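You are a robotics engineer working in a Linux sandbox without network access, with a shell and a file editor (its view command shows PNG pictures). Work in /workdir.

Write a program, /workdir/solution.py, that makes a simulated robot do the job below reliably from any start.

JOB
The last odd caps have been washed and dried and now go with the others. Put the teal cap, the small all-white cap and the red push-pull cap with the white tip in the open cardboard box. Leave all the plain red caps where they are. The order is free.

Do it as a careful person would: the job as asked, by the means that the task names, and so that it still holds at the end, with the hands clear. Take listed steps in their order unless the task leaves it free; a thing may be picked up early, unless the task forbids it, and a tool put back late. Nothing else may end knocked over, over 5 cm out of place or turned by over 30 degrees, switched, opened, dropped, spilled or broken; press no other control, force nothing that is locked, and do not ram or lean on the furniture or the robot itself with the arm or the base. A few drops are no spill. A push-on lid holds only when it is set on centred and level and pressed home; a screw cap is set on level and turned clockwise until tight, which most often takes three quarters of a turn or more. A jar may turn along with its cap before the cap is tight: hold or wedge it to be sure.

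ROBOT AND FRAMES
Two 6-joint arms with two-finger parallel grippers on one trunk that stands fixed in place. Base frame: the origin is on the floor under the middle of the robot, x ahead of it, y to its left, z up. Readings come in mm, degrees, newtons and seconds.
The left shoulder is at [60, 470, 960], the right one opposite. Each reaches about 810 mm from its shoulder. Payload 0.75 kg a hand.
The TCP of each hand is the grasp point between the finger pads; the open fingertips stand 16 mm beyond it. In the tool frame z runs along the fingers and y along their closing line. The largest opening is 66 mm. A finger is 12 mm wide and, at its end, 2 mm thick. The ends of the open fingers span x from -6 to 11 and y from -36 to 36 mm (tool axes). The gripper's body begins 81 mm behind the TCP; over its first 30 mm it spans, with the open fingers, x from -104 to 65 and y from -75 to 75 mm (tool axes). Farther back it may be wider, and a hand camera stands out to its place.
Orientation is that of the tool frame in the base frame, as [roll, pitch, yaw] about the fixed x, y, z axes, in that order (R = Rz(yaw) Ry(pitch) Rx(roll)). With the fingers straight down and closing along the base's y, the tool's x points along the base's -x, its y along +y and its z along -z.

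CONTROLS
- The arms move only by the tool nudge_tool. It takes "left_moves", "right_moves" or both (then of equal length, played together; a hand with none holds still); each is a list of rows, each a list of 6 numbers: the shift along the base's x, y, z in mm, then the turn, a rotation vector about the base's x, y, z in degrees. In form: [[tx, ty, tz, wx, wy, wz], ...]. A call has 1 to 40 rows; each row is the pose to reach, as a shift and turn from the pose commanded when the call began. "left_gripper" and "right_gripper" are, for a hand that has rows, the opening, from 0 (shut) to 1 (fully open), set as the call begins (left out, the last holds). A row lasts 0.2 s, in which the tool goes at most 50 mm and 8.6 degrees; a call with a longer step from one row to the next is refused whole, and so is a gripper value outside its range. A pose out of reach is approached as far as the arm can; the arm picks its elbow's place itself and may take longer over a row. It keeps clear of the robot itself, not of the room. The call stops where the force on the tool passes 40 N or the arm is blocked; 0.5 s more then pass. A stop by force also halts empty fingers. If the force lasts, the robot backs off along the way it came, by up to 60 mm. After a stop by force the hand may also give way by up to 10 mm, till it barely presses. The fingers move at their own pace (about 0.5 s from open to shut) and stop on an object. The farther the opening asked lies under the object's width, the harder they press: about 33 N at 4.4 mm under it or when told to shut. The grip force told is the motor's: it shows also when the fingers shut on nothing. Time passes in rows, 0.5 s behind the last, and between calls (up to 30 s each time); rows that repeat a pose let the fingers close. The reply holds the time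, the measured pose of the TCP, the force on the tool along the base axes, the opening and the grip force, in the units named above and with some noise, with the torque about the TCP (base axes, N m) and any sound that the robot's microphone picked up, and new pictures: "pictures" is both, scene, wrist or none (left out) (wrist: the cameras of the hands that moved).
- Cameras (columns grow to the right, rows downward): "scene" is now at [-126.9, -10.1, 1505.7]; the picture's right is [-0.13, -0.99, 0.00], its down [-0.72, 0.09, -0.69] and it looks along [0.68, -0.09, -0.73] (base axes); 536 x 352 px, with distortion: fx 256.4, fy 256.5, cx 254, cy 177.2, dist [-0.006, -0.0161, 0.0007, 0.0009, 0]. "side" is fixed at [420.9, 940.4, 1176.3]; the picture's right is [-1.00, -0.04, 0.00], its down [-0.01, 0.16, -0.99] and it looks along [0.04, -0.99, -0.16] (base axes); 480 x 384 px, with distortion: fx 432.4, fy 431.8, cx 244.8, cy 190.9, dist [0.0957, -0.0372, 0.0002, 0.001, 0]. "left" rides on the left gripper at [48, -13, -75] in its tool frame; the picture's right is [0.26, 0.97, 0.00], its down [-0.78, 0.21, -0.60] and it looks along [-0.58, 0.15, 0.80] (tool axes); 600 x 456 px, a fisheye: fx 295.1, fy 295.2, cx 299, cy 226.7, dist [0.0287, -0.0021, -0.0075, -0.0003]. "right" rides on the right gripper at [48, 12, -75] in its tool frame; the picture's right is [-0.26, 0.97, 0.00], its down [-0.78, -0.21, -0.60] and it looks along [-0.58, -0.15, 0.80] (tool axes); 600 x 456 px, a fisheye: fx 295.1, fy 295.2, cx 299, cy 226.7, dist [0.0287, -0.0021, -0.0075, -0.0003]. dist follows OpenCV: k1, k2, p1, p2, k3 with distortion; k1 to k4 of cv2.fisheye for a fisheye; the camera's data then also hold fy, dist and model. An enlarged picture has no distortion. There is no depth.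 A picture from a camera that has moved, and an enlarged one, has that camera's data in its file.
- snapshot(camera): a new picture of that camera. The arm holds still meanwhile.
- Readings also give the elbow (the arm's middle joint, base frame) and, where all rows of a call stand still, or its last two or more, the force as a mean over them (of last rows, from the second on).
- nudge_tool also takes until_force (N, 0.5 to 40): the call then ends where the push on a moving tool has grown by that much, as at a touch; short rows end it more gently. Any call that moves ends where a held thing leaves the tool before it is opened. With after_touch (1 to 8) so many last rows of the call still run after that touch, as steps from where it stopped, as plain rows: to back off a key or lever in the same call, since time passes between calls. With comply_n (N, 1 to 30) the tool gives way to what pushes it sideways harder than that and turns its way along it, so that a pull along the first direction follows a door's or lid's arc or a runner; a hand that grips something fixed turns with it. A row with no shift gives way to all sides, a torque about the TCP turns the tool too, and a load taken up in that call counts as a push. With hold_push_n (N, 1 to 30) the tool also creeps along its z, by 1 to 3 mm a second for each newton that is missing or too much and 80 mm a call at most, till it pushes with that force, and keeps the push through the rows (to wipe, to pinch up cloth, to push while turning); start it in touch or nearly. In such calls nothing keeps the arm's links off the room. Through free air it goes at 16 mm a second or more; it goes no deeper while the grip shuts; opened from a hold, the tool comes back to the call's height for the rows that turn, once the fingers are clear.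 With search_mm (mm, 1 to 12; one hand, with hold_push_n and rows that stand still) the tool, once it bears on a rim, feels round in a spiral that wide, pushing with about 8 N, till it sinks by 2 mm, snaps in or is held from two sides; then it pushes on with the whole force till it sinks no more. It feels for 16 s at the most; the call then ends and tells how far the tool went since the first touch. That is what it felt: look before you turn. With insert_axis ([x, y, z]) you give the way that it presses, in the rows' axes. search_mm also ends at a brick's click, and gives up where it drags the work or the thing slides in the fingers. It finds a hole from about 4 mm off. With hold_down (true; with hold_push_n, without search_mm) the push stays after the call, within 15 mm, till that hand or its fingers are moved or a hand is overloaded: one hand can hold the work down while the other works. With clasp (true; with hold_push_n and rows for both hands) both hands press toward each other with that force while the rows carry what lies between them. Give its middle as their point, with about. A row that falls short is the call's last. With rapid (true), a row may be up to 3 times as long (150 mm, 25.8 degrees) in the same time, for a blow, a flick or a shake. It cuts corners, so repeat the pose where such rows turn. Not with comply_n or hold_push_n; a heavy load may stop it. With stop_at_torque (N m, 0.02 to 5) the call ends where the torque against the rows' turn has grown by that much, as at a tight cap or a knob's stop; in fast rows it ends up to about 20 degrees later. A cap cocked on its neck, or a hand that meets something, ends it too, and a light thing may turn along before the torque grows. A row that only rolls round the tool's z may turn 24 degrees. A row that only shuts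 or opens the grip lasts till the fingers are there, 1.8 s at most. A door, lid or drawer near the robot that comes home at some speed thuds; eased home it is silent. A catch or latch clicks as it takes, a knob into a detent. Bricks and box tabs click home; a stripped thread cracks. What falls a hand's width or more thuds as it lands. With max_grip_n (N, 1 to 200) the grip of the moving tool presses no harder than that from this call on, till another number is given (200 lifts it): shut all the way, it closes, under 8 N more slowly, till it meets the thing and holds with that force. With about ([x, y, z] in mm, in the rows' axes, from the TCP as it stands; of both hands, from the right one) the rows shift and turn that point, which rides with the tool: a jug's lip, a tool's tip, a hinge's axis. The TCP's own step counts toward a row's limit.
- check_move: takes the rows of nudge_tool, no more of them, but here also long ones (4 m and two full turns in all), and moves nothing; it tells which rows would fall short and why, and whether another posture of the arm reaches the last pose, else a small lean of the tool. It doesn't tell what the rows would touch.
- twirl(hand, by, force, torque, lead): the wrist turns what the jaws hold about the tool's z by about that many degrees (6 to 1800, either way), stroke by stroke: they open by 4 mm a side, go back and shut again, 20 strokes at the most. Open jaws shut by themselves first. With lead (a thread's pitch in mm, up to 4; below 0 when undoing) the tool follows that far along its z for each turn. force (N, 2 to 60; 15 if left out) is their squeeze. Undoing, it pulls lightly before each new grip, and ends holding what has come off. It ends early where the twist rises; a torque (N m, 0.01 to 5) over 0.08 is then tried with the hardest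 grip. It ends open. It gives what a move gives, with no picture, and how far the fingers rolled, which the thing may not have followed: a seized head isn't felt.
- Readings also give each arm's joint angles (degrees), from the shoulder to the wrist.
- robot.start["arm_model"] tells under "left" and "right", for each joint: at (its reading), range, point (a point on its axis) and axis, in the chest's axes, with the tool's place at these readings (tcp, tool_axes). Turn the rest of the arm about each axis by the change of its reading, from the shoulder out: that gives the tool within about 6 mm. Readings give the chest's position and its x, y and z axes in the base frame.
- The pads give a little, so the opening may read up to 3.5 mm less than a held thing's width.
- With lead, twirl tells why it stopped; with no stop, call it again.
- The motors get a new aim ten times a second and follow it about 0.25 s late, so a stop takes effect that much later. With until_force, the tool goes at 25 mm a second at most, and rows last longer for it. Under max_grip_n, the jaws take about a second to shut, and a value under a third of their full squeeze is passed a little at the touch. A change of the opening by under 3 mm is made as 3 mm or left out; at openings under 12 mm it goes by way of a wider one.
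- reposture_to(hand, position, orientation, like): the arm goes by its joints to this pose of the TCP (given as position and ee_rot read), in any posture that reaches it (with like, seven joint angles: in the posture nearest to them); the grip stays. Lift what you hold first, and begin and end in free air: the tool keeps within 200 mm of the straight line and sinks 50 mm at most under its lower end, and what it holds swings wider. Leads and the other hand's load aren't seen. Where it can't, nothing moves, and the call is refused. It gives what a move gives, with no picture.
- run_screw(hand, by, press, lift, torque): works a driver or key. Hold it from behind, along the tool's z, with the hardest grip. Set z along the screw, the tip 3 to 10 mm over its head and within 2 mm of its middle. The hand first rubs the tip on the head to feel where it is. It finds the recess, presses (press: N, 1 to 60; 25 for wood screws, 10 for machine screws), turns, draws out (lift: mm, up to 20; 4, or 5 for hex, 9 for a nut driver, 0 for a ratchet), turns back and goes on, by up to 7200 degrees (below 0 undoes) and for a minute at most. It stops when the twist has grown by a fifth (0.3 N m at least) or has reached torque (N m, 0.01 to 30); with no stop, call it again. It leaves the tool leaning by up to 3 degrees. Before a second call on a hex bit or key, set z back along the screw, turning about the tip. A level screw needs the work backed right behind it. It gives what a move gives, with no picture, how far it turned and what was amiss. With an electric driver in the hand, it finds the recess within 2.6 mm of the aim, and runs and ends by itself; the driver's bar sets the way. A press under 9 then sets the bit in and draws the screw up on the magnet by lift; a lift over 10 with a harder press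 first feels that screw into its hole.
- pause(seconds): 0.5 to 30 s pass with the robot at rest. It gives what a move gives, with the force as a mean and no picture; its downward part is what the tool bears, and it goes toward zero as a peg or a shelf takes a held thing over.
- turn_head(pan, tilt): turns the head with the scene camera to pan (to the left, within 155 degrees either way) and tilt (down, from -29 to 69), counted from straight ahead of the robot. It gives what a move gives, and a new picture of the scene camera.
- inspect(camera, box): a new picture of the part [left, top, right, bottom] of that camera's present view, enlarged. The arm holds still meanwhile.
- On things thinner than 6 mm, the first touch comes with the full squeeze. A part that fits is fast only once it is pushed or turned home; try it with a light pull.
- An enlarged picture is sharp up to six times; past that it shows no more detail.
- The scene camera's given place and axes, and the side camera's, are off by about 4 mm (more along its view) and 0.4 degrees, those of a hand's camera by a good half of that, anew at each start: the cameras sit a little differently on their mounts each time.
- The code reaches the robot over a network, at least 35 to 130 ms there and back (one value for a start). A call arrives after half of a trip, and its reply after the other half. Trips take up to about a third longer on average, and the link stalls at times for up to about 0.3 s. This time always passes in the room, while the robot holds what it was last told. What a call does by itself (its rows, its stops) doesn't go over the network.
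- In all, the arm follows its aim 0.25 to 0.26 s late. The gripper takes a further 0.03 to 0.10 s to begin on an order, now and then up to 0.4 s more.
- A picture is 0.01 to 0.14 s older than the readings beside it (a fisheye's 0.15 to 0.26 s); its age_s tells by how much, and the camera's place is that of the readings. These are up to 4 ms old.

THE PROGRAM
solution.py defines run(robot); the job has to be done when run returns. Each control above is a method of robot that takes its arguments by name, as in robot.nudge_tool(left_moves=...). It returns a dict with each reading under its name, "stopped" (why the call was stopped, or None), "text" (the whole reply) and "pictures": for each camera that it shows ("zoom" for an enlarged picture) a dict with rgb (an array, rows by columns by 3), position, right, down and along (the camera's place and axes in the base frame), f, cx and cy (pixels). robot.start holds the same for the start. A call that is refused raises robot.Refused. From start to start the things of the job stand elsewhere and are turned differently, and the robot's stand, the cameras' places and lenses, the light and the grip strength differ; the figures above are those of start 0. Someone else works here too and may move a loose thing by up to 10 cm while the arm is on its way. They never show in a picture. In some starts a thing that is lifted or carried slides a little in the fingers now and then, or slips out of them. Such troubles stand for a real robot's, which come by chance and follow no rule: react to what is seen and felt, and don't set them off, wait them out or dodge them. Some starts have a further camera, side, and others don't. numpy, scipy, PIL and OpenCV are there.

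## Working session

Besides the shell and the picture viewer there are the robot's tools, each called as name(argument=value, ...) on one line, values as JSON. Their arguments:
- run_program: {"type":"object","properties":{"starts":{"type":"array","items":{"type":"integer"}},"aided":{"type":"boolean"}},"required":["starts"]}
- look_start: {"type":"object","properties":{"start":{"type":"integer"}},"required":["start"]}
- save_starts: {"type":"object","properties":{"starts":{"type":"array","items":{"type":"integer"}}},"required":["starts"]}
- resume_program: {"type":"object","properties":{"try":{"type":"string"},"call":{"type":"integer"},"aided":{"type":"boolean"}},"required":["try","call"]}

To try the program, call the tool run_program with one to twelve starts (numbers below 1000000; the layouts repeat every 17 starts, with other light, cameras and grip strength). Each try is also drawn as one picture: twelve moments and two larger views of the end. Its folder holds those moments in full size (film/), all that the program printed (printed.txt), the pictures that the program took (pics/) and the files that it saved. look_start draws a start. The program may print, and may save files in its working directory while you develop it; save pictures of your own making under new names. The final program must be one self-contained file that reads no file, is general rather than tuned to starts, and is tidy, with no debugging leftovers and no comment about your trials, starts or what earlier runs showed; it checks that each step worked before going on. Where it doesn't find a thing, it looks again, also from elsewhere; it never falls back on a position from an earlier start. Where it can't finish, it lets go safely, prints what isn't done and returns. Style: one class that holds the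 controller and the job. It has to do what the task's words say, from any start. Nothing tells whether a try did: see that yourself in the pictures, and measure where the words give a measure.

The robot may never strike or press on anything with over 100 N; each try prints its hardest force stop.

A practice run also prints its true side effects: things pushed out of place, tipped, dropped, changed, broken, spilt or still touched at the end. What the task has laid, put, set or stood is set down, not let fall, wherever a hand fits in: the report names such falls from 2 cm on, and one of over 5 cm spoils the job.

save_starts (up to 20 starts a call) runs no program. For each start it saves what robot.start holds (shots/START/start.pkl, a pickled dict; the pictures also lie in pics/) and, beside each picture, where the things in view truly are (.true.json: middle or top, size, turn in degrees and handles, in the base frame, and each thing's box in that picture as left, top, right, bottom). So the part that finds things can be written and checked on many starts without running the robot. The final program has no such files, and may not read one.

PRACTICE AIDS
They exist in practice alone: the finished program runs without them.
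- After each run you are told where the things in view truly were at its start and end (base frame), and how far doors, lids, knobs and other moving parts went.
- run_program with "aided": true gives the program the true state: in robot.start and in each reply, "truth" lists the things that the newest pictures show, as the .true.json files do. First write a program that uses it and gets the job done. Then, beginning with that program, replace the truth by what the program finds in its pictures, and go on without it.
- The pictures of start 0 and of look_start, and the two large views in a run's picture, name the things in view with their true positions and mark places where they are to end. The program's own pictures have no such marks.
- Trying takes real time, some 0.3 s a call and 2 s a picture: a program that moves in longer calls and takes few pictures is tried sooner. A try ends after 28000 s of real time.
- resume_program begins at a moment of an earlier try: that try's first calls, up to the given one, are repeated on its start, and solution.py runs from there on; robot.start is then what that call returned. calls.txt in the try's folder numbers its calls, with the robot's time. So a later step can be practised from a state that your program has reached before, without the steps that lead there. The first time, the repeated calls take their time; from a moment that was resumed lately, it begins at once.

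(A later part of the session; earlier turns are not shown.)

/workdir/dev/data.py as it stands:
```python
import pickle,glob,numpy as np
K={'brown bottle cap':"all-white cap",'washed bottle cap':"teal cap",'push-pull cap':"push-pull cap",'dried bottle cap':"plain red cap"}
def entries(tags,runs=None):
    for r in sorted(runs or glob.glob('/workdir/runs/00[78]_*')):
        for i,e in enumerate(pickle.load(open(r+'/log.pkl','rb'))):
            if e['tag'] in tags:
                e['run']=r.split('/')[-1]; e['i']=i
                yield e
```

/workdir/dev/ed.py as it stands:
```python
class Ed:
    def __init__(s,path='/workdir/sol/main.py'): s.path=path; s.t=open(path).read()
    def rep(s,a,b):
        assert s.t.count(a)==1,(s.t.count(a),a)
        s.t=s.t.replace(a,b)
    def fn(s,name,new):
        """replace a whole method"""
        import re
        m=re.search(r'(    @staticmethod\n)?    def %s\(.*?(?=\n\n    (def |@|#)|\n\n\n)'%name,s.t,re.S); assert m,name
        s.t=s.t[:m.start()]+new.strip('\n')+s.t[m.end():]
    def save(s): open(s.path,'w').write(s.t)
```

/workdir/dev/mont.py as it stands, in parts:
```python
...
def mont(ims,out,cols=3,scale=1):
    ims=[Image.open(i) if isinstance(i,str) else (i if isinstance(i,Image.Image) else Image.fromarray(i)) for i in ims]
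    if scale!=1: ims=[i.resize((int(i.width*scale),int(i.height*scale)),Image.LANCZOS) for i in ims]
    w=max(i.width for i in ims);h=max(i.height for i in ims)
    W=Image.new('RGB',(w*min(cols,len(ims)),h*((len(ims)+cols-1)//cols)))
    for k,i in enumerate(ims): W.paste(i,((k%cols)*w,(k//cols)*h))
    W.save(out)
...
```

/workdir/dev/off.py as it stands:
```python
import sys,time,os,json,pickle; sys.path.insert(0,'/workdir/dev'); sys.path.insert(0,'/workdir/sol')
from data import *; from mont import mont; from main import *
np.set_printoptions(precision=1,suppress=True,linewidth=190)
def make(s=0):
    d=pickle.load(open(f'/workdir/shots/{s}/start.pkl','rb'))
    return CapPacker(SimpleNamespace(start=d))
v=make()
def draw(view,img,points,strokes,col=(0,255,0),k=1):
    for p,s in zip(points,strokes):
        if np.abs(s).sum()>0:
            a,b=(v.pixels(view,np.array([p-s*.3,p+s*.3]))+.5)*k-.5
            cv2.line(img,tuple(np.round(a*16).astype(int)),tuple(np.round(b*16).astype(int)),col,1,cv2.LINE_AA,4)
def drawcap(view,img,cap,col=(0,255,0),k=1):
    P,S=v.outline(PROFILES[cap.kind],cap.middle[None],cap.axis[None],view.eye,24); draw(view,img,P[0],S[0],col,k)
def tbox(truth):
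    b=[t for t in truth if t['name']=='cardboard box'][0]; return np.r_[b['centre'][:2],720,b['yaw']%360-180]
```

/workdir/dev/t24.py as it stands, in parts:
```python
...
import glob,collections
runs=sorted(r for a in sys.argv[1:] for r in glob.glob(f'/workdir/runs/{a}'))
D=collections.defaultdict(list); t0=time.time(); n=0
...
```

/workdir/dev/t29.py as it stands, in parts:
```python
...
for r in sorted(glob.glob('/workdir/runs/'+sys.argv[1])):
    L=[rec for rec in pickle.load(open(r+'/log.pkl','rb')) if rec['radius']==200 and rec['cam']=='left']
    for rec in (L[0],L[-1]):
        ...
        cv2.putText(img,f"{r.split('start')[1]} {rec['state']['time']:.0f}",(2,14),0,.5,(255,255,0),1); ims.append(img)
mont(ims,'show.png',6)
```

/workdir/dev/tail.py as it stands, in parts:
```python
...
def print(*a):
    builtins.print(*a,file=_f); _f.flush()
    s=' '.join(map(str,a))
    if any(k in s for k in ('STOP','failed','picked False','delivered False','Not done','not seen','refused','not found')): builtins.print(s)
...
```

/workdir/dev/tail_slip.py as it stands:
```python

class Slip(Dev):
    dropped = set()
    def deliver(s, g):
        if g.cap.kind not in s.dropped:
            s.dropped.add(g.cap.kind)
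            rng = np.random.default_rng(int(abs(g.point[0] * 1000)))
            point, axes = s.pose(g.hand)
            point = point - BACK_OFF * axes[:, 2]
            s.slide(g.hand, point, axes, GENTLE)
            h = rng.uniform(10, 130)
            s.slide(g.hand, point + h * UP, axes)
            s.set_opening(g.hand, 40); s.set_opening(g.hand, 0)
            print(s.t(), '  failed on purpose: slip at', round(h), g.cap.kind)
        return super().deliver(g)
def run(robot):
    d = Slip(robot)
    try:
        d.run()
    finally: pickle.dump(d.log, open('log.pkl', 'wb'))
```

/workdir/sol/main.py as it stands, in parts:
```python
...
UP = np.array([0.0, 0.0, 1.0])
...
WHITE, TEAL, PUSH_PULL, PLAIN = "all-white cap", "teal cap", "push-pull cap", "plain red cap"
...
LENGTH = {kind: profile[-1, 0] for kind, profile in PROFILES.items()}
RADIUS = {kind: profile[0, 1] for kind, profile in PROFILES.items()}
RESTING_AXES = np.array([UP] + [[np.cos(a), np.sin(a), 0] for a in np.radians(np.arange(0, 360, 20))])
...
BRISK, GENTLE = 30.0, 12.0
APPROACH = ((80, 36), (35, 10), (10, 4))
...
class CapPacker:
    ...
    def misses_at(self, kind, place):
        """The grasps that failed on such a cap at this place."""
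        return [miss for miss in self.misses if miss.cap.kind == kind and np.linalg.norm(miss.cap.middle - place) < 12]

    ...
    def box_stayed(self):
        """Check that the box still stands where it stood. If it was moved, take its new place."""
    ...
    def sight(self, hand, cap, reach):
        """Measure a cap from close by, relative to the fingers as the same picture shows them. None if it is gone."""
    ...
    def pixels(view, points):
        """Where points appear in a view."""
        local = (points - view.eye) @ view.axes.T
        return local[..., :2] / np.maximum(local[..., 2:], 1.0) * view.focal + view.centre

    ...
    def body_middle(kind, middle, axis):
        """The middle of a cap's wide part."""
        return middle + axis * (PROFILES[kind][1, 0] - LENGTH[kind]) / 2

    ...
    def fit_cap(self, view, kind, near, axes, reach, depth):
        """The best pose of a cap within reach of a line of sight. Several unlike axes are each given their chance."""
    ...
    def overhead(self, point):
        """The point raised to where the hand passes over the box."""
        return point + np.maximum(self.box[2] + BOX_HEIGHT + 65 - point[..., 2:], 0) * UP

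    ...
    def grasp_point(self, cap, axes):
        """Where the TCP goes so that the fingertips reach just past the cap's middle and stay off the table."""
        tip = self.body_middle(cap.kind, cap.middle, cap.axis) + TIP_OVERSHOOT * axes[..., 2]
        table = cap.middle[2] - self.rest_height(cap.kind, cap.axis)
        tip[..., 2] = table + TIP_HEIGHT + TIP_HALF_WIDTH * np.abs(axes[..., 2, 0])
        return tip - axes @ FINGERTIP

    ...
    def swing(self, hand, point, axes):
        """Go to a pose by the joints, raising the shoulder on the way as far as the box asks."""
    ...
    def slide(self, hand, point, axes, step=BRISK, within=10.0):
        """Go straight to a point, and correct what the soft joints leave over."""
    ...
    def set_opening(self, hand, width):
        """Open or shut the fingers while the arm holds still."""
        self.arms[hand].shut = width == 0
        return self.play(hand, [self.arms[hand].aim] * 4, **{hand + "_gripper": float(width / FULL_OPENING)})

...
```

```bash
cd /workdir/dev; python - <<'EOF'
import glob,re
for r in sorted(glob.glob('/workdir/runs/015_*')):
    print('=====',r)
    for l in open(r+'/full.txt'):
        if re.match(r'    (left|right) ',l) or 'packed' in l or 'look inside' in l or 'plain red' in l or 'is in the box' in l or 'high force' in l: continue
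        if re.search(r'\] box',l): continue
        if r.split('start')[1] in ('0','9','15'): print(l.rstrip()[:125])
        elif 'PICK' in l or 'picked' in l or 'purpose' in l or 'ok=False' in l: print(l.rstrip()[:100])
EOF
```

```text
===== /workdir/runs/015_start0
    scene push-pull cap [ 449.5 -106.8  741.4] match 0.76 z1.0 ok=True
    scene teal cap [392.6 -50.3 734.5] match 0.85 z1.0 ok=True
    scene all-white cap [431.4  88.5 729.6] match 0.69 z1.0 ok=True
[16] PICK all-white cap [431.   88.4 730.2] left (-68, 40) 17.9
    sight reach 36 match 0.60 ok=True d(tool) [11.1  0.6  2.3] axis [-1. -1. 57.] mount [ 3.6  0.3 -5.1]
    sight reach 10 match 0.63 ok=True d(tool) [ 0.7 -2.2 -1.3] axis [-5. -5. 57.] mount [ 3.8  0.  -5.9]
    sight reach 4 match 0.64 ok=True d(tool) [ 0.1 -1.1 -0.6] axis [-4. -4. 57.] mount [ 3.4  0.3 -5.7]
[38]   picked True gap 23.0 err [-0.1 -0.4 -0.4] F [-9.   6.5  8.4]
[38]   failed on purpose: move all-white cap cap 15 [413.5 -88.2 730.2]
    scene push-pull cap [ 449.6 -107.1  741.5] match 0.76 z1.0 ok=True
    scene teal cap [395.8 -47.6 734.4] match 0.85 z-0.0 ok=True
    scene all-white cap [413.2 -84.1 729.8] match 0.68 z1.0 ok=True
[72] PICK teal cap [395.5 -47.6 734.8] left (-15, 50) 16.4
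    sight reach 36 match 0.89 ok=True d(tool) [ 12.2 -11.9  -5.3] axis [ 25. -52.  -2.] mount [ 3.4  0.5 -4.5]
    sight reach 10 match 0.90 ok=True d(tool) [-1.3 -0.5  0.1] axis [ 23. -52.  -3.] mount [ 2.8  0.2 -4.8]
    sight reach 4 match 0.89 ok=True d(tool) [-0.1  2.  -0.2] axis [ 23. -52.  -3.] mount [ 3.3  0.3 -5.4]
[96]   picked False gap 29.5 err [ 1.1 -0.4  0.7] F [-6.3 15.4  7.4]
    scene push-pull cap [ 449.6 -106.9  741.3] match 0.76 z1.0 ok=True
    scene teal cap [385.3 -51.9 733.5] match 0.82 z-0.0 ok=True
    scene all-white cap [413.1 -83.7 730.1] match 0.68 z1.0 ok=True
[110] PICK teal cap [384.4 -51.8 734.8] left (-60, 30) 16.2
    sight reach 36 match 0.85 ok=True d(tool) [-2.1 -5.1  2.2] axis [ 23. -52.   2.] mount [ 3.3  0.3 -5.4]
    sight reach 10 match 0.90 ok=True d(tool) [ 0.7 -1.1 -0.1] axis [ 22. -53.   1.] mount [ 3.2  0.4 -4.9]
    sight reach 4 match 0.88 ok=True d(tool) [1.  0.2 0.1] axis [ 22. -53.   1.] mount [ 3.4 -0.1 -4.8]
[133]   picked True gap 23.8 err [-0.8 -1.6  1.4] F [-9.5 14.7  6.3]
[146]   delivered True [-22.7  75.4 330.9] (-21, 53) thud
    scene push-pull cap [ 449.4 -106.9  741.5] match 0.75 z1.0 ok=True
    scene all-white cap [412.8 -83.7 730.3] match 0.70 z1.0 ok=True
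[162] PICK all-white cap [412.9 -83.7 730.2] left (-45, 40) 15.1
    sight reach 36 match 0.61 ok=True d(tool) [  3.3 -13.7  -3.6] axis [-2. -3. 57.] mount [ 3.2  0.3 -4.9]
    sight reach 10 match 0.56 ok=True d(tool) [-0.1 -0.1  1. ] axis [-1. -1. 57.] mount [ 3.4  0.4 -5.6]
    sight reach 4 match 0.63 ok=True d(tool) [ 0.6  1.5 -0.4] axis [-2. -1. 57.] mount [ 3.5  0.2 -5.3]
[186]   picked True gap 22.8 err [ 0.  -0.8  0.1] F [-9.4 18.7  7.6]
[199]   delivered True [-23.9  74.8 334.6] (-21, 53) thud
    scene push-pull cap [ 422.  -194.1  741.2] match 0.68 z1.0 ok=True
[215] PICK push-pull cap [ 421.8 -194.   741.6] right (53, 20) 18.9
    sight reach 36 match 0.71 ok=True d(tool) [0.1 4.6 4.4] axis [ 1. -1. 57.] mount [ 0.3 -0.1 -0.4]
    sight reach 10 match 0.75 ok=True d(tool) [-0.5  0.3  0.6] axis [ 1. -0. 57.] mount [ 0.4 -0.3 -0.5]
    sight reach 4 match 0.79 ok=True d(tool) [-0.6 -0.1  0.1] axis [ 0.  0. 57.] mount [ 0.3 -0.3 -0. ]
[234]   picked True gap 26.6 err [-0.4  0.4 -0.1] F [-6.1 -5.6  5.5]
[234]   failed on purpose: move push-pull cap cap 12 [ 510.  -243.3  741.6]
    scene push-pull cap [ 512.8 -243.7  741.7] match 0.68 z1.0 ok=True
[258] PICK push-pull cap [ 512.9 -243.8  741.6] right (45, 15) 17.4
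    sight reach 36 match 0.76 ok=True d(tool) [1.3 4.7 4.3] axis [ 1. -1. 57.] mount [ 0.2 -0.2 -0.6]
    sight reach 10 match 0.70 ok=True d(tool) [-0.3  0.1 -1. ] axis [ 1. -1. 57.] mount [ 0.3 -0.2 -0.1]
    sight reach 4 match 0.71 ok=True d(tool) [-0.2  0.4  0.1] axis [ 1. -2. 57.] mount [ 0.3 -0.5  0. ]
[278]   picked True gap 26.4 err [1.1 0.7 0.7] F [-9.8 -5.3  5.1]
[291]   delivered True [-32.8  56.1 369.2] (46, 75) thud
===== /workdir/runs/015_start1
[18] PICK all-white cap [380.   81.8 729.7] left (0, 45) 17.9
[41]   picked True gap 22.8 err [-0.5 -1.4 -0.2] F [-4.2  8.5  5.8]
[41]   failed on purpose: move all-white cap wall 6 [431.2  20.8 729.7]
[66] PICK push-pull cap [382.9 -85.  741.1] left (-22, 50) 15.8
[91]   picked True gap 26.9 err [-1.5  0.3  0.4] F [-6.5 13.7  8.1]
[91]   failed on purpose: move push-pull cap wall 8 [422.8 -90.8 741.1]
[120] PICK teal cap [ 362.6 -141.6  731.4] right (-22, 40) 18.4
    sight reach 10 match 0.00 ok=False d(tool) [-11.6   7.3  -3.4] axis [-2.  1. 57.] mount [ 1.2 -1
[138]   picked False gap 44.9 err [-22.9   6.9  25.7] F [ -5.4 -11.8   7.4]
[147] PICK teal cap [397.4 -61.5 731.4] left (-38, 40) 15.4
[171]   picked True gap 24.1 err [ 0.8 -0.9  0.1] F [-6.5 11.9  7. ]
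[201] PICK all-white cap [434.5  20.9 729.7] left (0, 45) -2.8
[224]   picked True gap 22.8 err [ 0.5 -0.9 -0.5] F [-7.7 12.7  7.9]
[255] PICK push-pull cap [425.8 -94.  741.1] right (0, 45) -0.2
[277]   picked True gap 26.9 err [-0.6  0.  -0.3] F [ -6.9 -10.5   6.8]
===== /workdir/runs/015_start14
[19] PICK push-pull cap [ 344.2 -124.3  733. ] right (-45, 40) 19.0
[49]   picked True gap 26.4 err [ 1.3  1.3 -0.7] F [ -5.7 -11.8   6.2]
[49]   failed on purpose: move push-pull cap wall 18 [ 411.7 -143.   733. ]
[74] PICK all-white cap [380.9  44.  721.6] left (0, 45) 17.9
[98]   picked True gap 22.5 err [ 1.3 -0.5 -0. ] F [-6.4 11.   6.4]
[98]   failed on purpose: move all-white cap wall 6 [434.7  25.  721.6]
[122] PICK all-white cap [433.1  23.8 721.6] left (0, 45) 1.9
[146]   picked True gap 22.5 err [ 1.6 -1.3  0. ] F [-5.1 11.2  4.7]
[175] PICK teal cap [ 394.5 -183.4  723.3] right (15, 45) 2.0
    sight reach 10 match 0.00 ok=False d(tool) [-11.6   7.3  -3.4] axis [-2. -0. 57.] mount [ 2.8  2
[190]   picked False gap 44.4 err [-24.2  -6.9  23.9] F [-7.8 -7.1  8.9]
[199] PICK teal cap [ 402.6 -271.8  723.3] right (120, 25) 19.0
[220]   picked True gap 23.7 err [-0.5  1.2 -1. ] F [-1.  -1.1  8.5]
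[250] PICK push-pull cap [ 411.6 -143.9  733. ] right (0, 45) 12.4
[272]   picked True gap 26.4 err [ 0.8  1.1 -0.2] F [-5.7 -5.   7.1]
===== /workdir/runs/015_start15
    scene push-pull cap [ 349.1 -128.2  743.3] match 0.75 z1.0 ok=True
    scene teal cap [340.8 -79.3 733.9] match 0.84 z1.0 ok=True
    scene all-white cap [376.6  92.6 730.9] match 0.66 z1.0 ok=True
[20] PICK all-white cap [375.7  92.5 732.4] left (-75, 40) 18.0
    sight reach 36 match 0.60 ok=True d(tool) [ 3.5 11.8  5.1] axis [-0.  0. 57.] mount [0.9 0.3 0.5]
    sight reach 10 match 0.62 ok=True d(tool) [-2.7 -2.9 -0.2] axis [ 2.  1. 57.] mount [-0.   0.3  0.9]
    sight reach 4 match 0.64 ok=True d(tool) [ 0.4 -0.9 -1.1] axis [ 0.  0. 57.] mount [-0.3  0.1  0.9]
[44]   picked True gap 22.6 err [ 0.2 -0.8  0.5] F [-6.4  6.8  7. ]
[44]   failed on purpose: move all-white cap cap 9 [ 372.4 -102.6  732.4]
[62]   slide failed [ 4.3 -2.9  9.9] 2
[82]   slide failed [ 2.8 -4.2 10.2] 2
[101]   slide failed [ 3.7 -4.2 10.8] 2
[102]   STOP 9 stopped in row 1 (left hand): the force on the tool passed its limit at 40 N (the readings are from after the 
    scene push-pull cap [ 349.  -128.2  743.8] match 0.74 z1.0 ok=True
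    scene teal cap [330.  -66.4 734.6] match 0.83 z1.0 ok=True
    scene all-white cap [376.9 -98.  732.2] match 0.65 z1.0 ok=True
[115] PICK teal cap [330.3 -66.5 734.1] left (-45, 35) 17.7
    sight reach 36 match 0.84 ok=True d(tool) [-3.9 -7.1  2.2] axis [ 3.  0. 57.] mount [-0.2  0.2  0.6]
    sight reach 10 match 0.83 ok=True d(tool) [-0.1  0.7 -0.1] axis [ 3.  0. 57.] mount [0.1 0.5 0.6]
    sight reach 4 match 0.82 ok=True d(tool) [ 0.1  1.2 -0. ] axis [ 5.  3. 57.] mount [-0.1  0.3  0.7]
[142]   picked True gap 24.1 err [ 1.5 -1.6  0. ] F [-1.8  6.6  4.5]
[142]   failed on purpose: move teal cap cap 8 [344.7 -95.  734.1]
    scene push-pull cap [ 349.1 -128.3  743.3] match 0.74 z1.0 ok=True
    scene teal cap [343.8 -96.3 733.8] match 0.83 z1.0 ok=True
    scene all-white cap [377.4 -98.1 731.8] match 0.64 z1.0 ok=True
[176] PICK push-pull cap [ 348.8 -128.2  743.8] right (83, 35) 8.9
    sight reach 36 match 0.77 ok=True d(tool) [ 3.3 -7.8  3.8] axis [-0.  0. 57.] mount [ 1.8  1.  -1. ]
    sight reach 10 match 0.00 ok=False d(tool) [-11.2   7.4  -4.4] axis [-0.  0. 57.] mount [ 1.9  1.1 -0.8]
[205]   picked False gap 48.0 err [ -4.3 -21.9  24. ] F [-7.5 -6.9  7.7]
    scene push-pull cap [ 347.5 -188.1  744. ] match 0.73 z1.0 ok=True
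    scene teal cap [343.8 -96.6 733.6] match 0.83 z1.0 ok=True
    scene all-white cap [376.9 -98.2 732.1] match 0.62 z1.0 ok=True
    scene all-white cap [240.1 156.2 733.8] match 0.35 z0.0 ok=False
[214] PICK push-pull cap [ 347.7 -188.1  743.8] right (-60, 25) 19.1
    sight reach 36 match 0.71 ok=True d(tool) [-9.1  0.8 10.1] axis [ 1.  1. 57.] mount [ 0.7  0.7 -0.5]
    sight reach 10 match 0.77 ok=True d(tool) [-0.6  1.4  0.6] axis [-0.  1. 57.] mount [ 0.5  0.5 -0.2]
    sight reach 4 match 0.77 ok=True d(tool) [-0.   0.6 -0.3] axis [-0.  1. 57.] mount [ 0.9  0.4 -0.3]
[239]   picked True gap 26.6 err [-0.7 -0.5  0. ] F [-0.2 -0.2  6.6]
[253]   delivered True [-21.   65.4 357.6] (50, 67) thud
    scene teal cap [343.8 -96.5 733.7] match 0.83 z1.0 ok=True
    scene all-white cap [376.7 -98.3 732.4] match 0.62 z1.0 ok=True
[269] PICK teal cap [343.6 -96.5 734.1] right (0, 25) 18.8
    sight reach 36 match 0.86 ok=True d(tool) [ -6.1 -12.    9.6] axis [ 3.  1. 57.] mount [ 1.4  0.2 -0.9]
    sight reach 10 match 0.86 ok=True d(tool) [-0.3  0.9 -0.4] axis [ 2. -1. 57.] mount [1.2 0.3 0.2]
    sight reach 4 match 0.82 ok=True d(tool) [-0.5  0.6  0.4] axis [-1.  0. 57.] mount [ 1.4  0.4 -0.5]
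[291]   picked True gap 23.8 err [ 0.5  1.  -0.5] F [ -6.7 -11.9   6.4]
[306]   delivered True [ 41.   45.3 332.8] (60, 75) thud
    scene all-white cap [376.6 -98.3 732.2] match 0.64 z1.0 ok=True
[324] PICK all-white cap [376.5 -98.2 732.4] left (-45, 40) 15.2
    sight reach 36 match 0.62 ok=True d(tool) [-6.  -5.9  5.9] axis [-0.  2. 57.] mount [-0.6  0.4  1. ]
    sight reach 10 match 0.64 ok=True d(tool) [ 1.1  1.7 -1.4] axis [ 1.  3. 57.] mount [0.1 0.4 1.2]
    sight reach 4 match 0.63 ok=True d(tool) [-0.3  0.3 -1. ] axis [-0.  1. 57.] mount [-0.4  0.4  1.6]
[349]   picked True gap 23.0 err [ 1.8 -0.5  0.1] F [-3.8  6.5  4.8]
[363]   delivered True [ 50.4  76.2 331. ] (-51, 53) thud
===== /workdir/runs/015_start16
[15] PICK all-white cap [432.4  41.4 728.5] left (-8, 50) 18.1
[39]   picked True gap 22.3 err [ 1.5 -0.6 -0.1] F [-3.   2.1  4.7]
[39]   failed on purpose: move all-white cap wall 4 [485.8 -19.1 728.5]
[65] PICK teal cap [389.3 -91.2 730.2] right (-30, 30) 18.9
[88]   picked True gap 23.6 err [0.1 1.1 1.2] F [-7.2 -9.5  5.4]
[88]   failed on purpose: move teal cap cap 12 [418.7 -91.7 730.2]
[112] PICK teal cap [420.2 -92.4 730.2] left (-45, 40) 14.5
[136]   picked True gap 23.6 err [0.2 0.1 0.6] F [-6.5 11.3  5.9]
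[163] PICK push-pull cap [ 448.5 -116.   739.9] right (22, 45) 16.0
[184]   picked True gap 26.4 err [ 0.7 -1.  -1.1] F [-8.  -7.2  5.8]
[184]   failed on purpose: move push-pull cap wall 11 [476.1 -54.  739.9]
[208] PICK push-pull cap [477.4 -52.5 739.9] right (22, 45) -5.3
[231]   picked True gap 26.4 err [ 1.   0.5 -1.1] F [-8.1 -7.7  8.4]
[257] PICK all-white cap [485.1 -15.7 728.5] left (-8, 50) -2.8
[280]   picked True gap 22.6 err [-0.9  0.6 -0.6] F [-6.4  8.1  6.7]
===== /workdir/runs/015_start2
[21] PICK all-white cap [379.4  89.9 728.2] left (-7, 45) 18.0
[47]   picked True gap 22.8 err [-1.  -0.9  0. ] F [-4.2  8.1  5.8]
[47]   failed on purpose: move all-white cap wall 7 [427.4  21.1 728.2]
[74] PICK push-pull cap [377.8 -80.3 739.6] right (-8, 40) 14.4
[99]   picked True gap 26.6 err [ 1.7  0.7 -0. ] F [ -5.8 -12.9   6.5]
[99]   failed on purpose: move push-pull cap wall 10 [417.8 -60.4 739.6]
[125] PICK teal cap [391.5 -29.6 729.9] left (-30, 45) 13.1
    sight reach 10 match 0.00 ok=False d(tool) [-6.5 12.1 -3.6] axis [ 1.  5. 57.] mount [ 0.1 -0.  
[144]   picked False gap 43.8 err [-24.2  13.9  24.6] F [-6.9 11.8  7.1]
[157] PICK teal cap [382.2  36.6 729.9] left (0, 35) 16.9
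[181]   picked True gap 24.1 err [ 1.6 -0.7  1.1] F [-3.3  6.3  6.2]
[210] PICK push-pull cap [416.3 -58.  739.6] right (0, 45) 7.2
[233]   picked True gap 26.6 err [1.4 0.4 0.8] F [ -7.8 -14.2   8.2]
[258] PICK all-white cap [430.6  20.7 728.2] left (0, 45) -2.2
[281]   picked True gap 22.8 err [0.5 0.1 0. ] F [-7.  12.5  6.6]
===== /workdir/runs/015_start6
[19] PICK all-white cap [429.   39.4 718.7] left (-7, 45) 18.1
[42]   picked True gap 22.6 err [ 0.5 -0.4 -1.1] F [-5.8  9.6  6. ]
[42]   failed on purpose: move all-white cap wall 12 [475.9   9.7 718.7]
[71] PICK teal cap [ 395.  -119.   720.4] right (22, 45) 18.9
[94]   picked True gap 23.7 err [ 0.6  1.1 -1.6] F [-5.9 -5.6  7. ]
[94]   failed on purpose: move teal cap cap 13 [466.7  48.5 720.4]
[123] PICK push-pull cap [446.  -72.9 730.1] left (-45, 40) 15.1
[152]   picked True gap 26.5 err [ 1.8  0.6 -0.1] F [-1.2  4.   5.9]
[181] PICK teal cap [464.8  51.7 720.4] left (-7, 45) 12.9
[203]   picked True gap 23.7 err [-0.1 -1.4  0.1] F [-5.9  6.   6.4]
[233] PICK all-white cap [483.3  -4.  718.7] left (-7, 45) -3.4
[256]   picked True gap 22.6 err [-0.  -0.5  0.5] F [-6.4 10.5  5.6]
===== /workdir/runs/015_start9
    scene push-pull cap [ 409.1 -143.1  739.4] match 0.77 z1.0 ok=True
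    scene teal cap [362.4 -29.1 730.5] match 0.87 z1.0 ok=True
    scene all-white cap [386.3  84.  728.2] match 0.74 z1.0 ok=True
[17] PICK teal cap [362.6 -29.1 730.2] left (-30, 40) 18.3
    sight reach 36 match 0.84 ok=True d(tool) [-1.6  6.1 -3.5] axis [-0. -0. 57.] mount [ 1.4  1.4 -3.6]
    sight reach 10 match 0.84 ok=True d(tool) [ 0.5 -1.9 -0.8] axis [-3. -2. 57.] mount [ 1.5  1.3 -3.1]
    sight reach 4 match 0.82 ok=True d(tool) [ 0.2 -0.2  0.1] axis [-4. -3. 57.] mount [ 1.4  1.3 -4.2]
[42]   picked True gap 23.8 err [ 0.3 -2.  -0.5] F [-5.7  9.7  5.6]
[42]   failed on purpose: move teal cap cap 10 [416.6  67.5 730.2]
    scene push-pull cap [ 409.4 -143.   739.2] match 0.76 z1.0 ok=True
    scene teal cap [415.2  71.6 730.2] match 0.72 z1.0 ok=True
    scene all-white cap [392.4  83.9 731.6] match 0.72 z-0.0 ok=True
[66] PICK push-pull cap [ 408.9 -142.8  739.9] right (-22, 45) 13.3
    sight reach 36 match 0.11 ok=False d(tool) [ 12.4 -29.1  12.2] axis [-12.  56.   1.] mount [-1.2  0.2 -1.8]
[92]   picked False gap 47.9 err [-53.9  18.7  56.2] F [-1.  -1.7  5.5]
    scene push-pull cap [ 354.4 -196.5  739.9] match 0.74 z1.0 ok=True
    scene teal cap [415.2  71.6 730.2] match 0.72 z1.0 ok=True
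    scene all-white cap [392.6  83.9 731.4] match 0.72 z-0.0 ok=True
[100] PICK push-pull cap [ 354.4 -196.5  739.9] right (-60, 25) 19.1
    sight reach 36 match 0.70 ok=True d(tool) [ 9.6  1.7 -1.6] axis [-1.  0. 57.] mount [-0.3 -0.3 -3.8]
    sight reach 10 match 0.75 ok=True d(tool) [ 0.9 -0.6 -1.3] axis [-2.  1. 57.] mount [-0.6 -0.5 -2. ]
    sight reach 4 match 0.80 ok=True d(tool) [ 0.5 -0.8 -0.2] axis [-1.  1. 57.] mount [-0.6 -0.8 -2.2]
[124]   picked True gap 26.6 err [-0.1 -1.4 -0.5] F [1.  1.8 4.3]
[136]   delivered True [ -2.2  54.8 360.3] (47, 68) thud
    scene teal cap [415.5  71.7 730.1] match 0.72 z1.0 ok=True
    scene all-white cap [392.4  84.  731.5] match 0.71 z-0.0 ok=True
[151] PICK all-white cap [391.7  83.9 732.5] left (-15, 50) 10.3
    sight reach 36 match 0.63 ok=True d(tool) [-14.5   0.6  10.7] axis [ 54. -13. -13.] mount [ 1.6  1.4 -4. ]
    sight reach 10 match 0.71 ok=True d(tool) [ 3.3  1.  -4.5] axis [ 55. -12. -12.] mount [ 1.2  1.2 -3.1]
    sight reach 4 match 0.67 ok=True d(tool) [ 0.9 -1.4 -1.4] axis [ 54. -16. -12.] mount [ 1.6  1.4 -3.6]
[174]   picked True gap 22.3 err [ 0.9 -0.5 -0.8] F [-5.5  7.   6.8]
[174]   failed on purpose: move all-white cap wall 14 [425.4 -69.7 732.5]
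    scene teal cap [421.1  78.1 729.7] match 0.86 z1.0 ok=True
    scene all-white cap [429.9 -69.9 731.7] match 0.73 z0.0 ok=True
[202] PICK teal cap [420.8  78.1 730.2] left (15, 45) 13.3
    sight reach 36 match 0.83 ok=True d(tool) [-4.1  7.3 -3.5] axis [-2. -3. 57.] mount [ 1.7  1.  -3.4]
    sight reach 10 match 0.81 ok=True d(tool) [ 1.  -0.8  0.4] axis [-4. -3. 57.] mount [ 1.7  1.  -4.5]
    sight reach 4 match 0.81 ok=True d(tool) [-0.2 -0.7 -1.2] axis [ 0. -2. 57.] mount [ 1.6  1.2 -3. ]
[223]   picked True gap 23.8 err [ 1.8 -1.1  0. ] F [-3.3  4.3  4.3]
[236]   delivered True [ 57.9  85.3 333.7] (-35, 52) thud
    scene all-white cap [430.2 -69.9 731.3] match 0.73 z0.0 ok=True
[253] PICK all-white cap [429.3 -69.8 732.5] right (-7, 45) 0.6
    sight reach 36 match 0.74 ok=True d(tool) [ 5.5 14.4 -4.9] axis [57. -4.  2.] mount [-1.1  0.5 -1.8]
    sight reach 10 match 0.79 ok=True d(tool) [-0.3 -1.3 -0.6] axis [57. -6.  4.] mount [-1.4  0.1 -2. ]
    sight reach 4 match 0.66 ok=True d(tool) [-0.7  0.2 -1. ] axis [ 56. -10.  -7.] mount [-1.3 -0.1 -2.1]
[276]   picked True gap 22.7 err [ 0.6  2.1 -0.4] F [ -6.  -11.3   5.4]
[290]   delivered True [ 49.6  18.5 328. ] (57, 75) thud
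```

```bash
cd /workdir/dev; cat > t31.py <<'EOF'
from off import *
import glob,collections
runs=sorted(r for a in sys.argv[1:] for r in glob.glob(f'/workdir/runs/{a}'))
ims=[]
for r in runs:
  for rec in pickle.load(open(r+'/log.pkl','rb')):
    for f in rec['fits']:
        if f['kind']!=PUSH_PULL or rec['radius']==52: continue
        if f['ok'] and f['match']>.66: continue
        view=SimpleNamespace(rgb=rec['rgb'].astype(np.float32),eye=f['eye'],axes=f['axes'],focal=rec['focal'],centre=rec['centre'],fields={},camera=rec['cam'])
        c=v.fit_cap(view,PUSH_PULL,f['near'],RESTING_AXES,8,5)
        if c.match<.44: continue
        a=v.fit_cap(view,PLAIN,c.middle,RESTING_AXES,10,5).match
        b=v.fit_cap(view,PLAIN,v.body_middle(PUSH_PULL,c.middle,c.axis),RESTING_AXES,6,5).match
        cc=v.pixels(view,c.middle); s=view.focal/np.linalg.norm(c.middle-view.eye)*35; k=80/s
        M=np.array([[k,0,80-k*cc[0]],[0,k,80-k*cc[1]]])
        img=cv2.warpAffine(rec['rgb'],M,(160,160),flags=cv2.INTER_CUBIC)
        v2=SimpleNamespace(eye=view.eye,axes=view.axes,focal=view.focal*k,centre=view.centre*k+M[:,2]); drawcap(v2,img,c)
        cv2.putText(img,f"{c.match:.2f} {a:.2f} {b:.2f}",(2,14),0,.5,(255,255,0),1); cv2.putText(img,r.split('start')[1],(2,154),0,.5,(255,255,0),1)
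        ims.append(img)
mont(ims[:72],'show.png',9); print(len(ims))
EOF
python t31.py '010_*' '014_*' '015_*'
```

```text
44
```

View /workdir/dev/show.png

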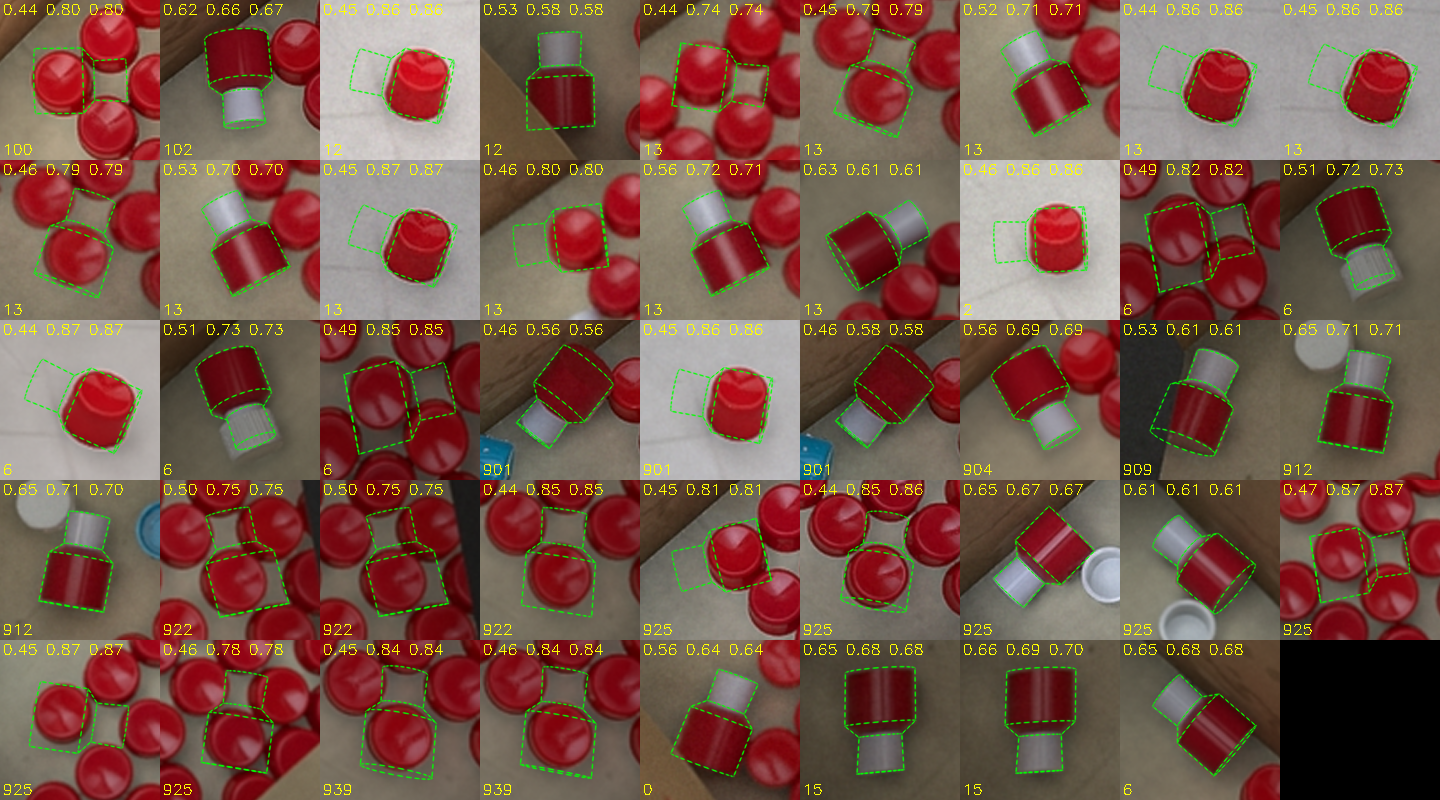

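```bash
cd /workdir/dev; cat > e5.py <<'EOF'
from ed import Ed
e=Ed()
e.rep("cap.match + 0.14:","cap.match + 0.22:")
e.fn('pick','''
    def pick(self, grasp):
        """Approach the cap, correcting the aim at each stop, and grip it. True if it is held."""
        hand, axes, cap = grasp.hand, grasp.axes, grasp.cap
        self.released.discard(cap.kind)
        self.set_opening(hand, grasp.opening)
        hover = self.grasp_point(cap, axes) - APPROACH[0][0] * axes[:, 2]
        if not (self.swing(hand, self.overhead(hover), axes) and self.box_stayed() and self.slide(hand, hover, axes)):
            return False
        for (_, reach), (way_left, _) in zip(APPROACH, APPROACH[1:] + ((0, 0),)):
            cap = self.sight(hand, cap, reach)
            if cap is None:
                return False
            grasp.cap.axis, grasp.point = cap.axis, self.grasp_point(cap, axes)
            lies_askew = abs(axes[:, 1] @ cap.axis) > 0.5
            if lies_askew and not self.misses_at(cap.kind, grasp.cap.middle):
                return False
            if not self.slide(hand, grasp.point - way_left * axes[:, 2], axes, GENTLE, 2 + way_left / 10):
                return False
        self.set_opening(hand, 0)
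        self.lifted.add(cap.kind)
        length, width = LENGTH[cap.kind], 2 * RADIUS[cap.kind]
        return min(length, width) - 5 < self.state[hand + "_finger_gap"] < max(length, width) + 3
''')
e.rep('''        merit = np.minimum(room, 20) + ease - 0.15 * np.abs(tilt - 25)
        if abs(cap.axis[2]) < 0.7:
            merit -= 25 * np.abs(axes[..., 1] @ cap.axis)
        for miss in self.misses_at(cap.kind, cap.middle):
''','''        misses = self.misses_at(cap.kind, cap.middle)
        seen_closest = misses[-1].cap if misses else cap
        merit = np.minimum(room, 20) + ease - 0.15 * np.abs(tilt - 25) - 25 * np.abs(axes[..., 1] @ seen_closest.axis)
        for miss in misses:
''')
e.save()
EOF
python e5.py; cat > t32.py <<'EOF'
# is a moved box found again, also with the arm in view?
from off import *
import glob
rng=np.random.default_rng(1); R=[]
for r in sorted(glob.glob('/workdir/runs/014_*')):
    for rec in pickle.load(open(r+'/log.pkl','rb'))[1:]:
        if rec['radius']!=300 or rec['fits']: continue
        view=SimpleNamespace(rgb=rec['rgb'].astype(np.float32),eye=rec['eye'],axes=rec['axes'],focal=rec['focal'],centre=rec['centre'],fields={},camera=rec['cam'])
        if np.linalg.norm(v.pixels(view,rec['box'][:3]+147*UP)-np.array(view.rgb.shape[1::-1])/2)>25: continue
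        a=rng.uniform(0,6.28); d=rng.uniform(30,100)
        v.box=rec['box']+[d*np.cos(a),d*np.sin(a),0,rng.uniform(-15,15)]; v.enlarge=lambda *a:view
        st=v.box_stayed(); R.append(np.r_[st,np.abs(v.box-rec['box'])])
R=np.array(R); print(len(R),R[:,0].sum()); print(np.percentile(R[:,1:],[50,90,100],axis=0))
EOF
python t32.py
```

```text
111 0.0
[[0.1 0.1 0.  0.1]
 [0.3 0.3 0.  0.2]
 [0.4 0.8 0.  0.4]]
```

```bash
cd /workdir; sed -i 's/h = rng.uniform(10, 130)/h = rng.uniform(15, 90)/' dev/tail_slip.py; cat sol/main.py dev/tail.py dev/tail_slip.py > solution.py; python -c "import ast;ast.parse(open('solution.py').read())"
```

```text
(no output)
```

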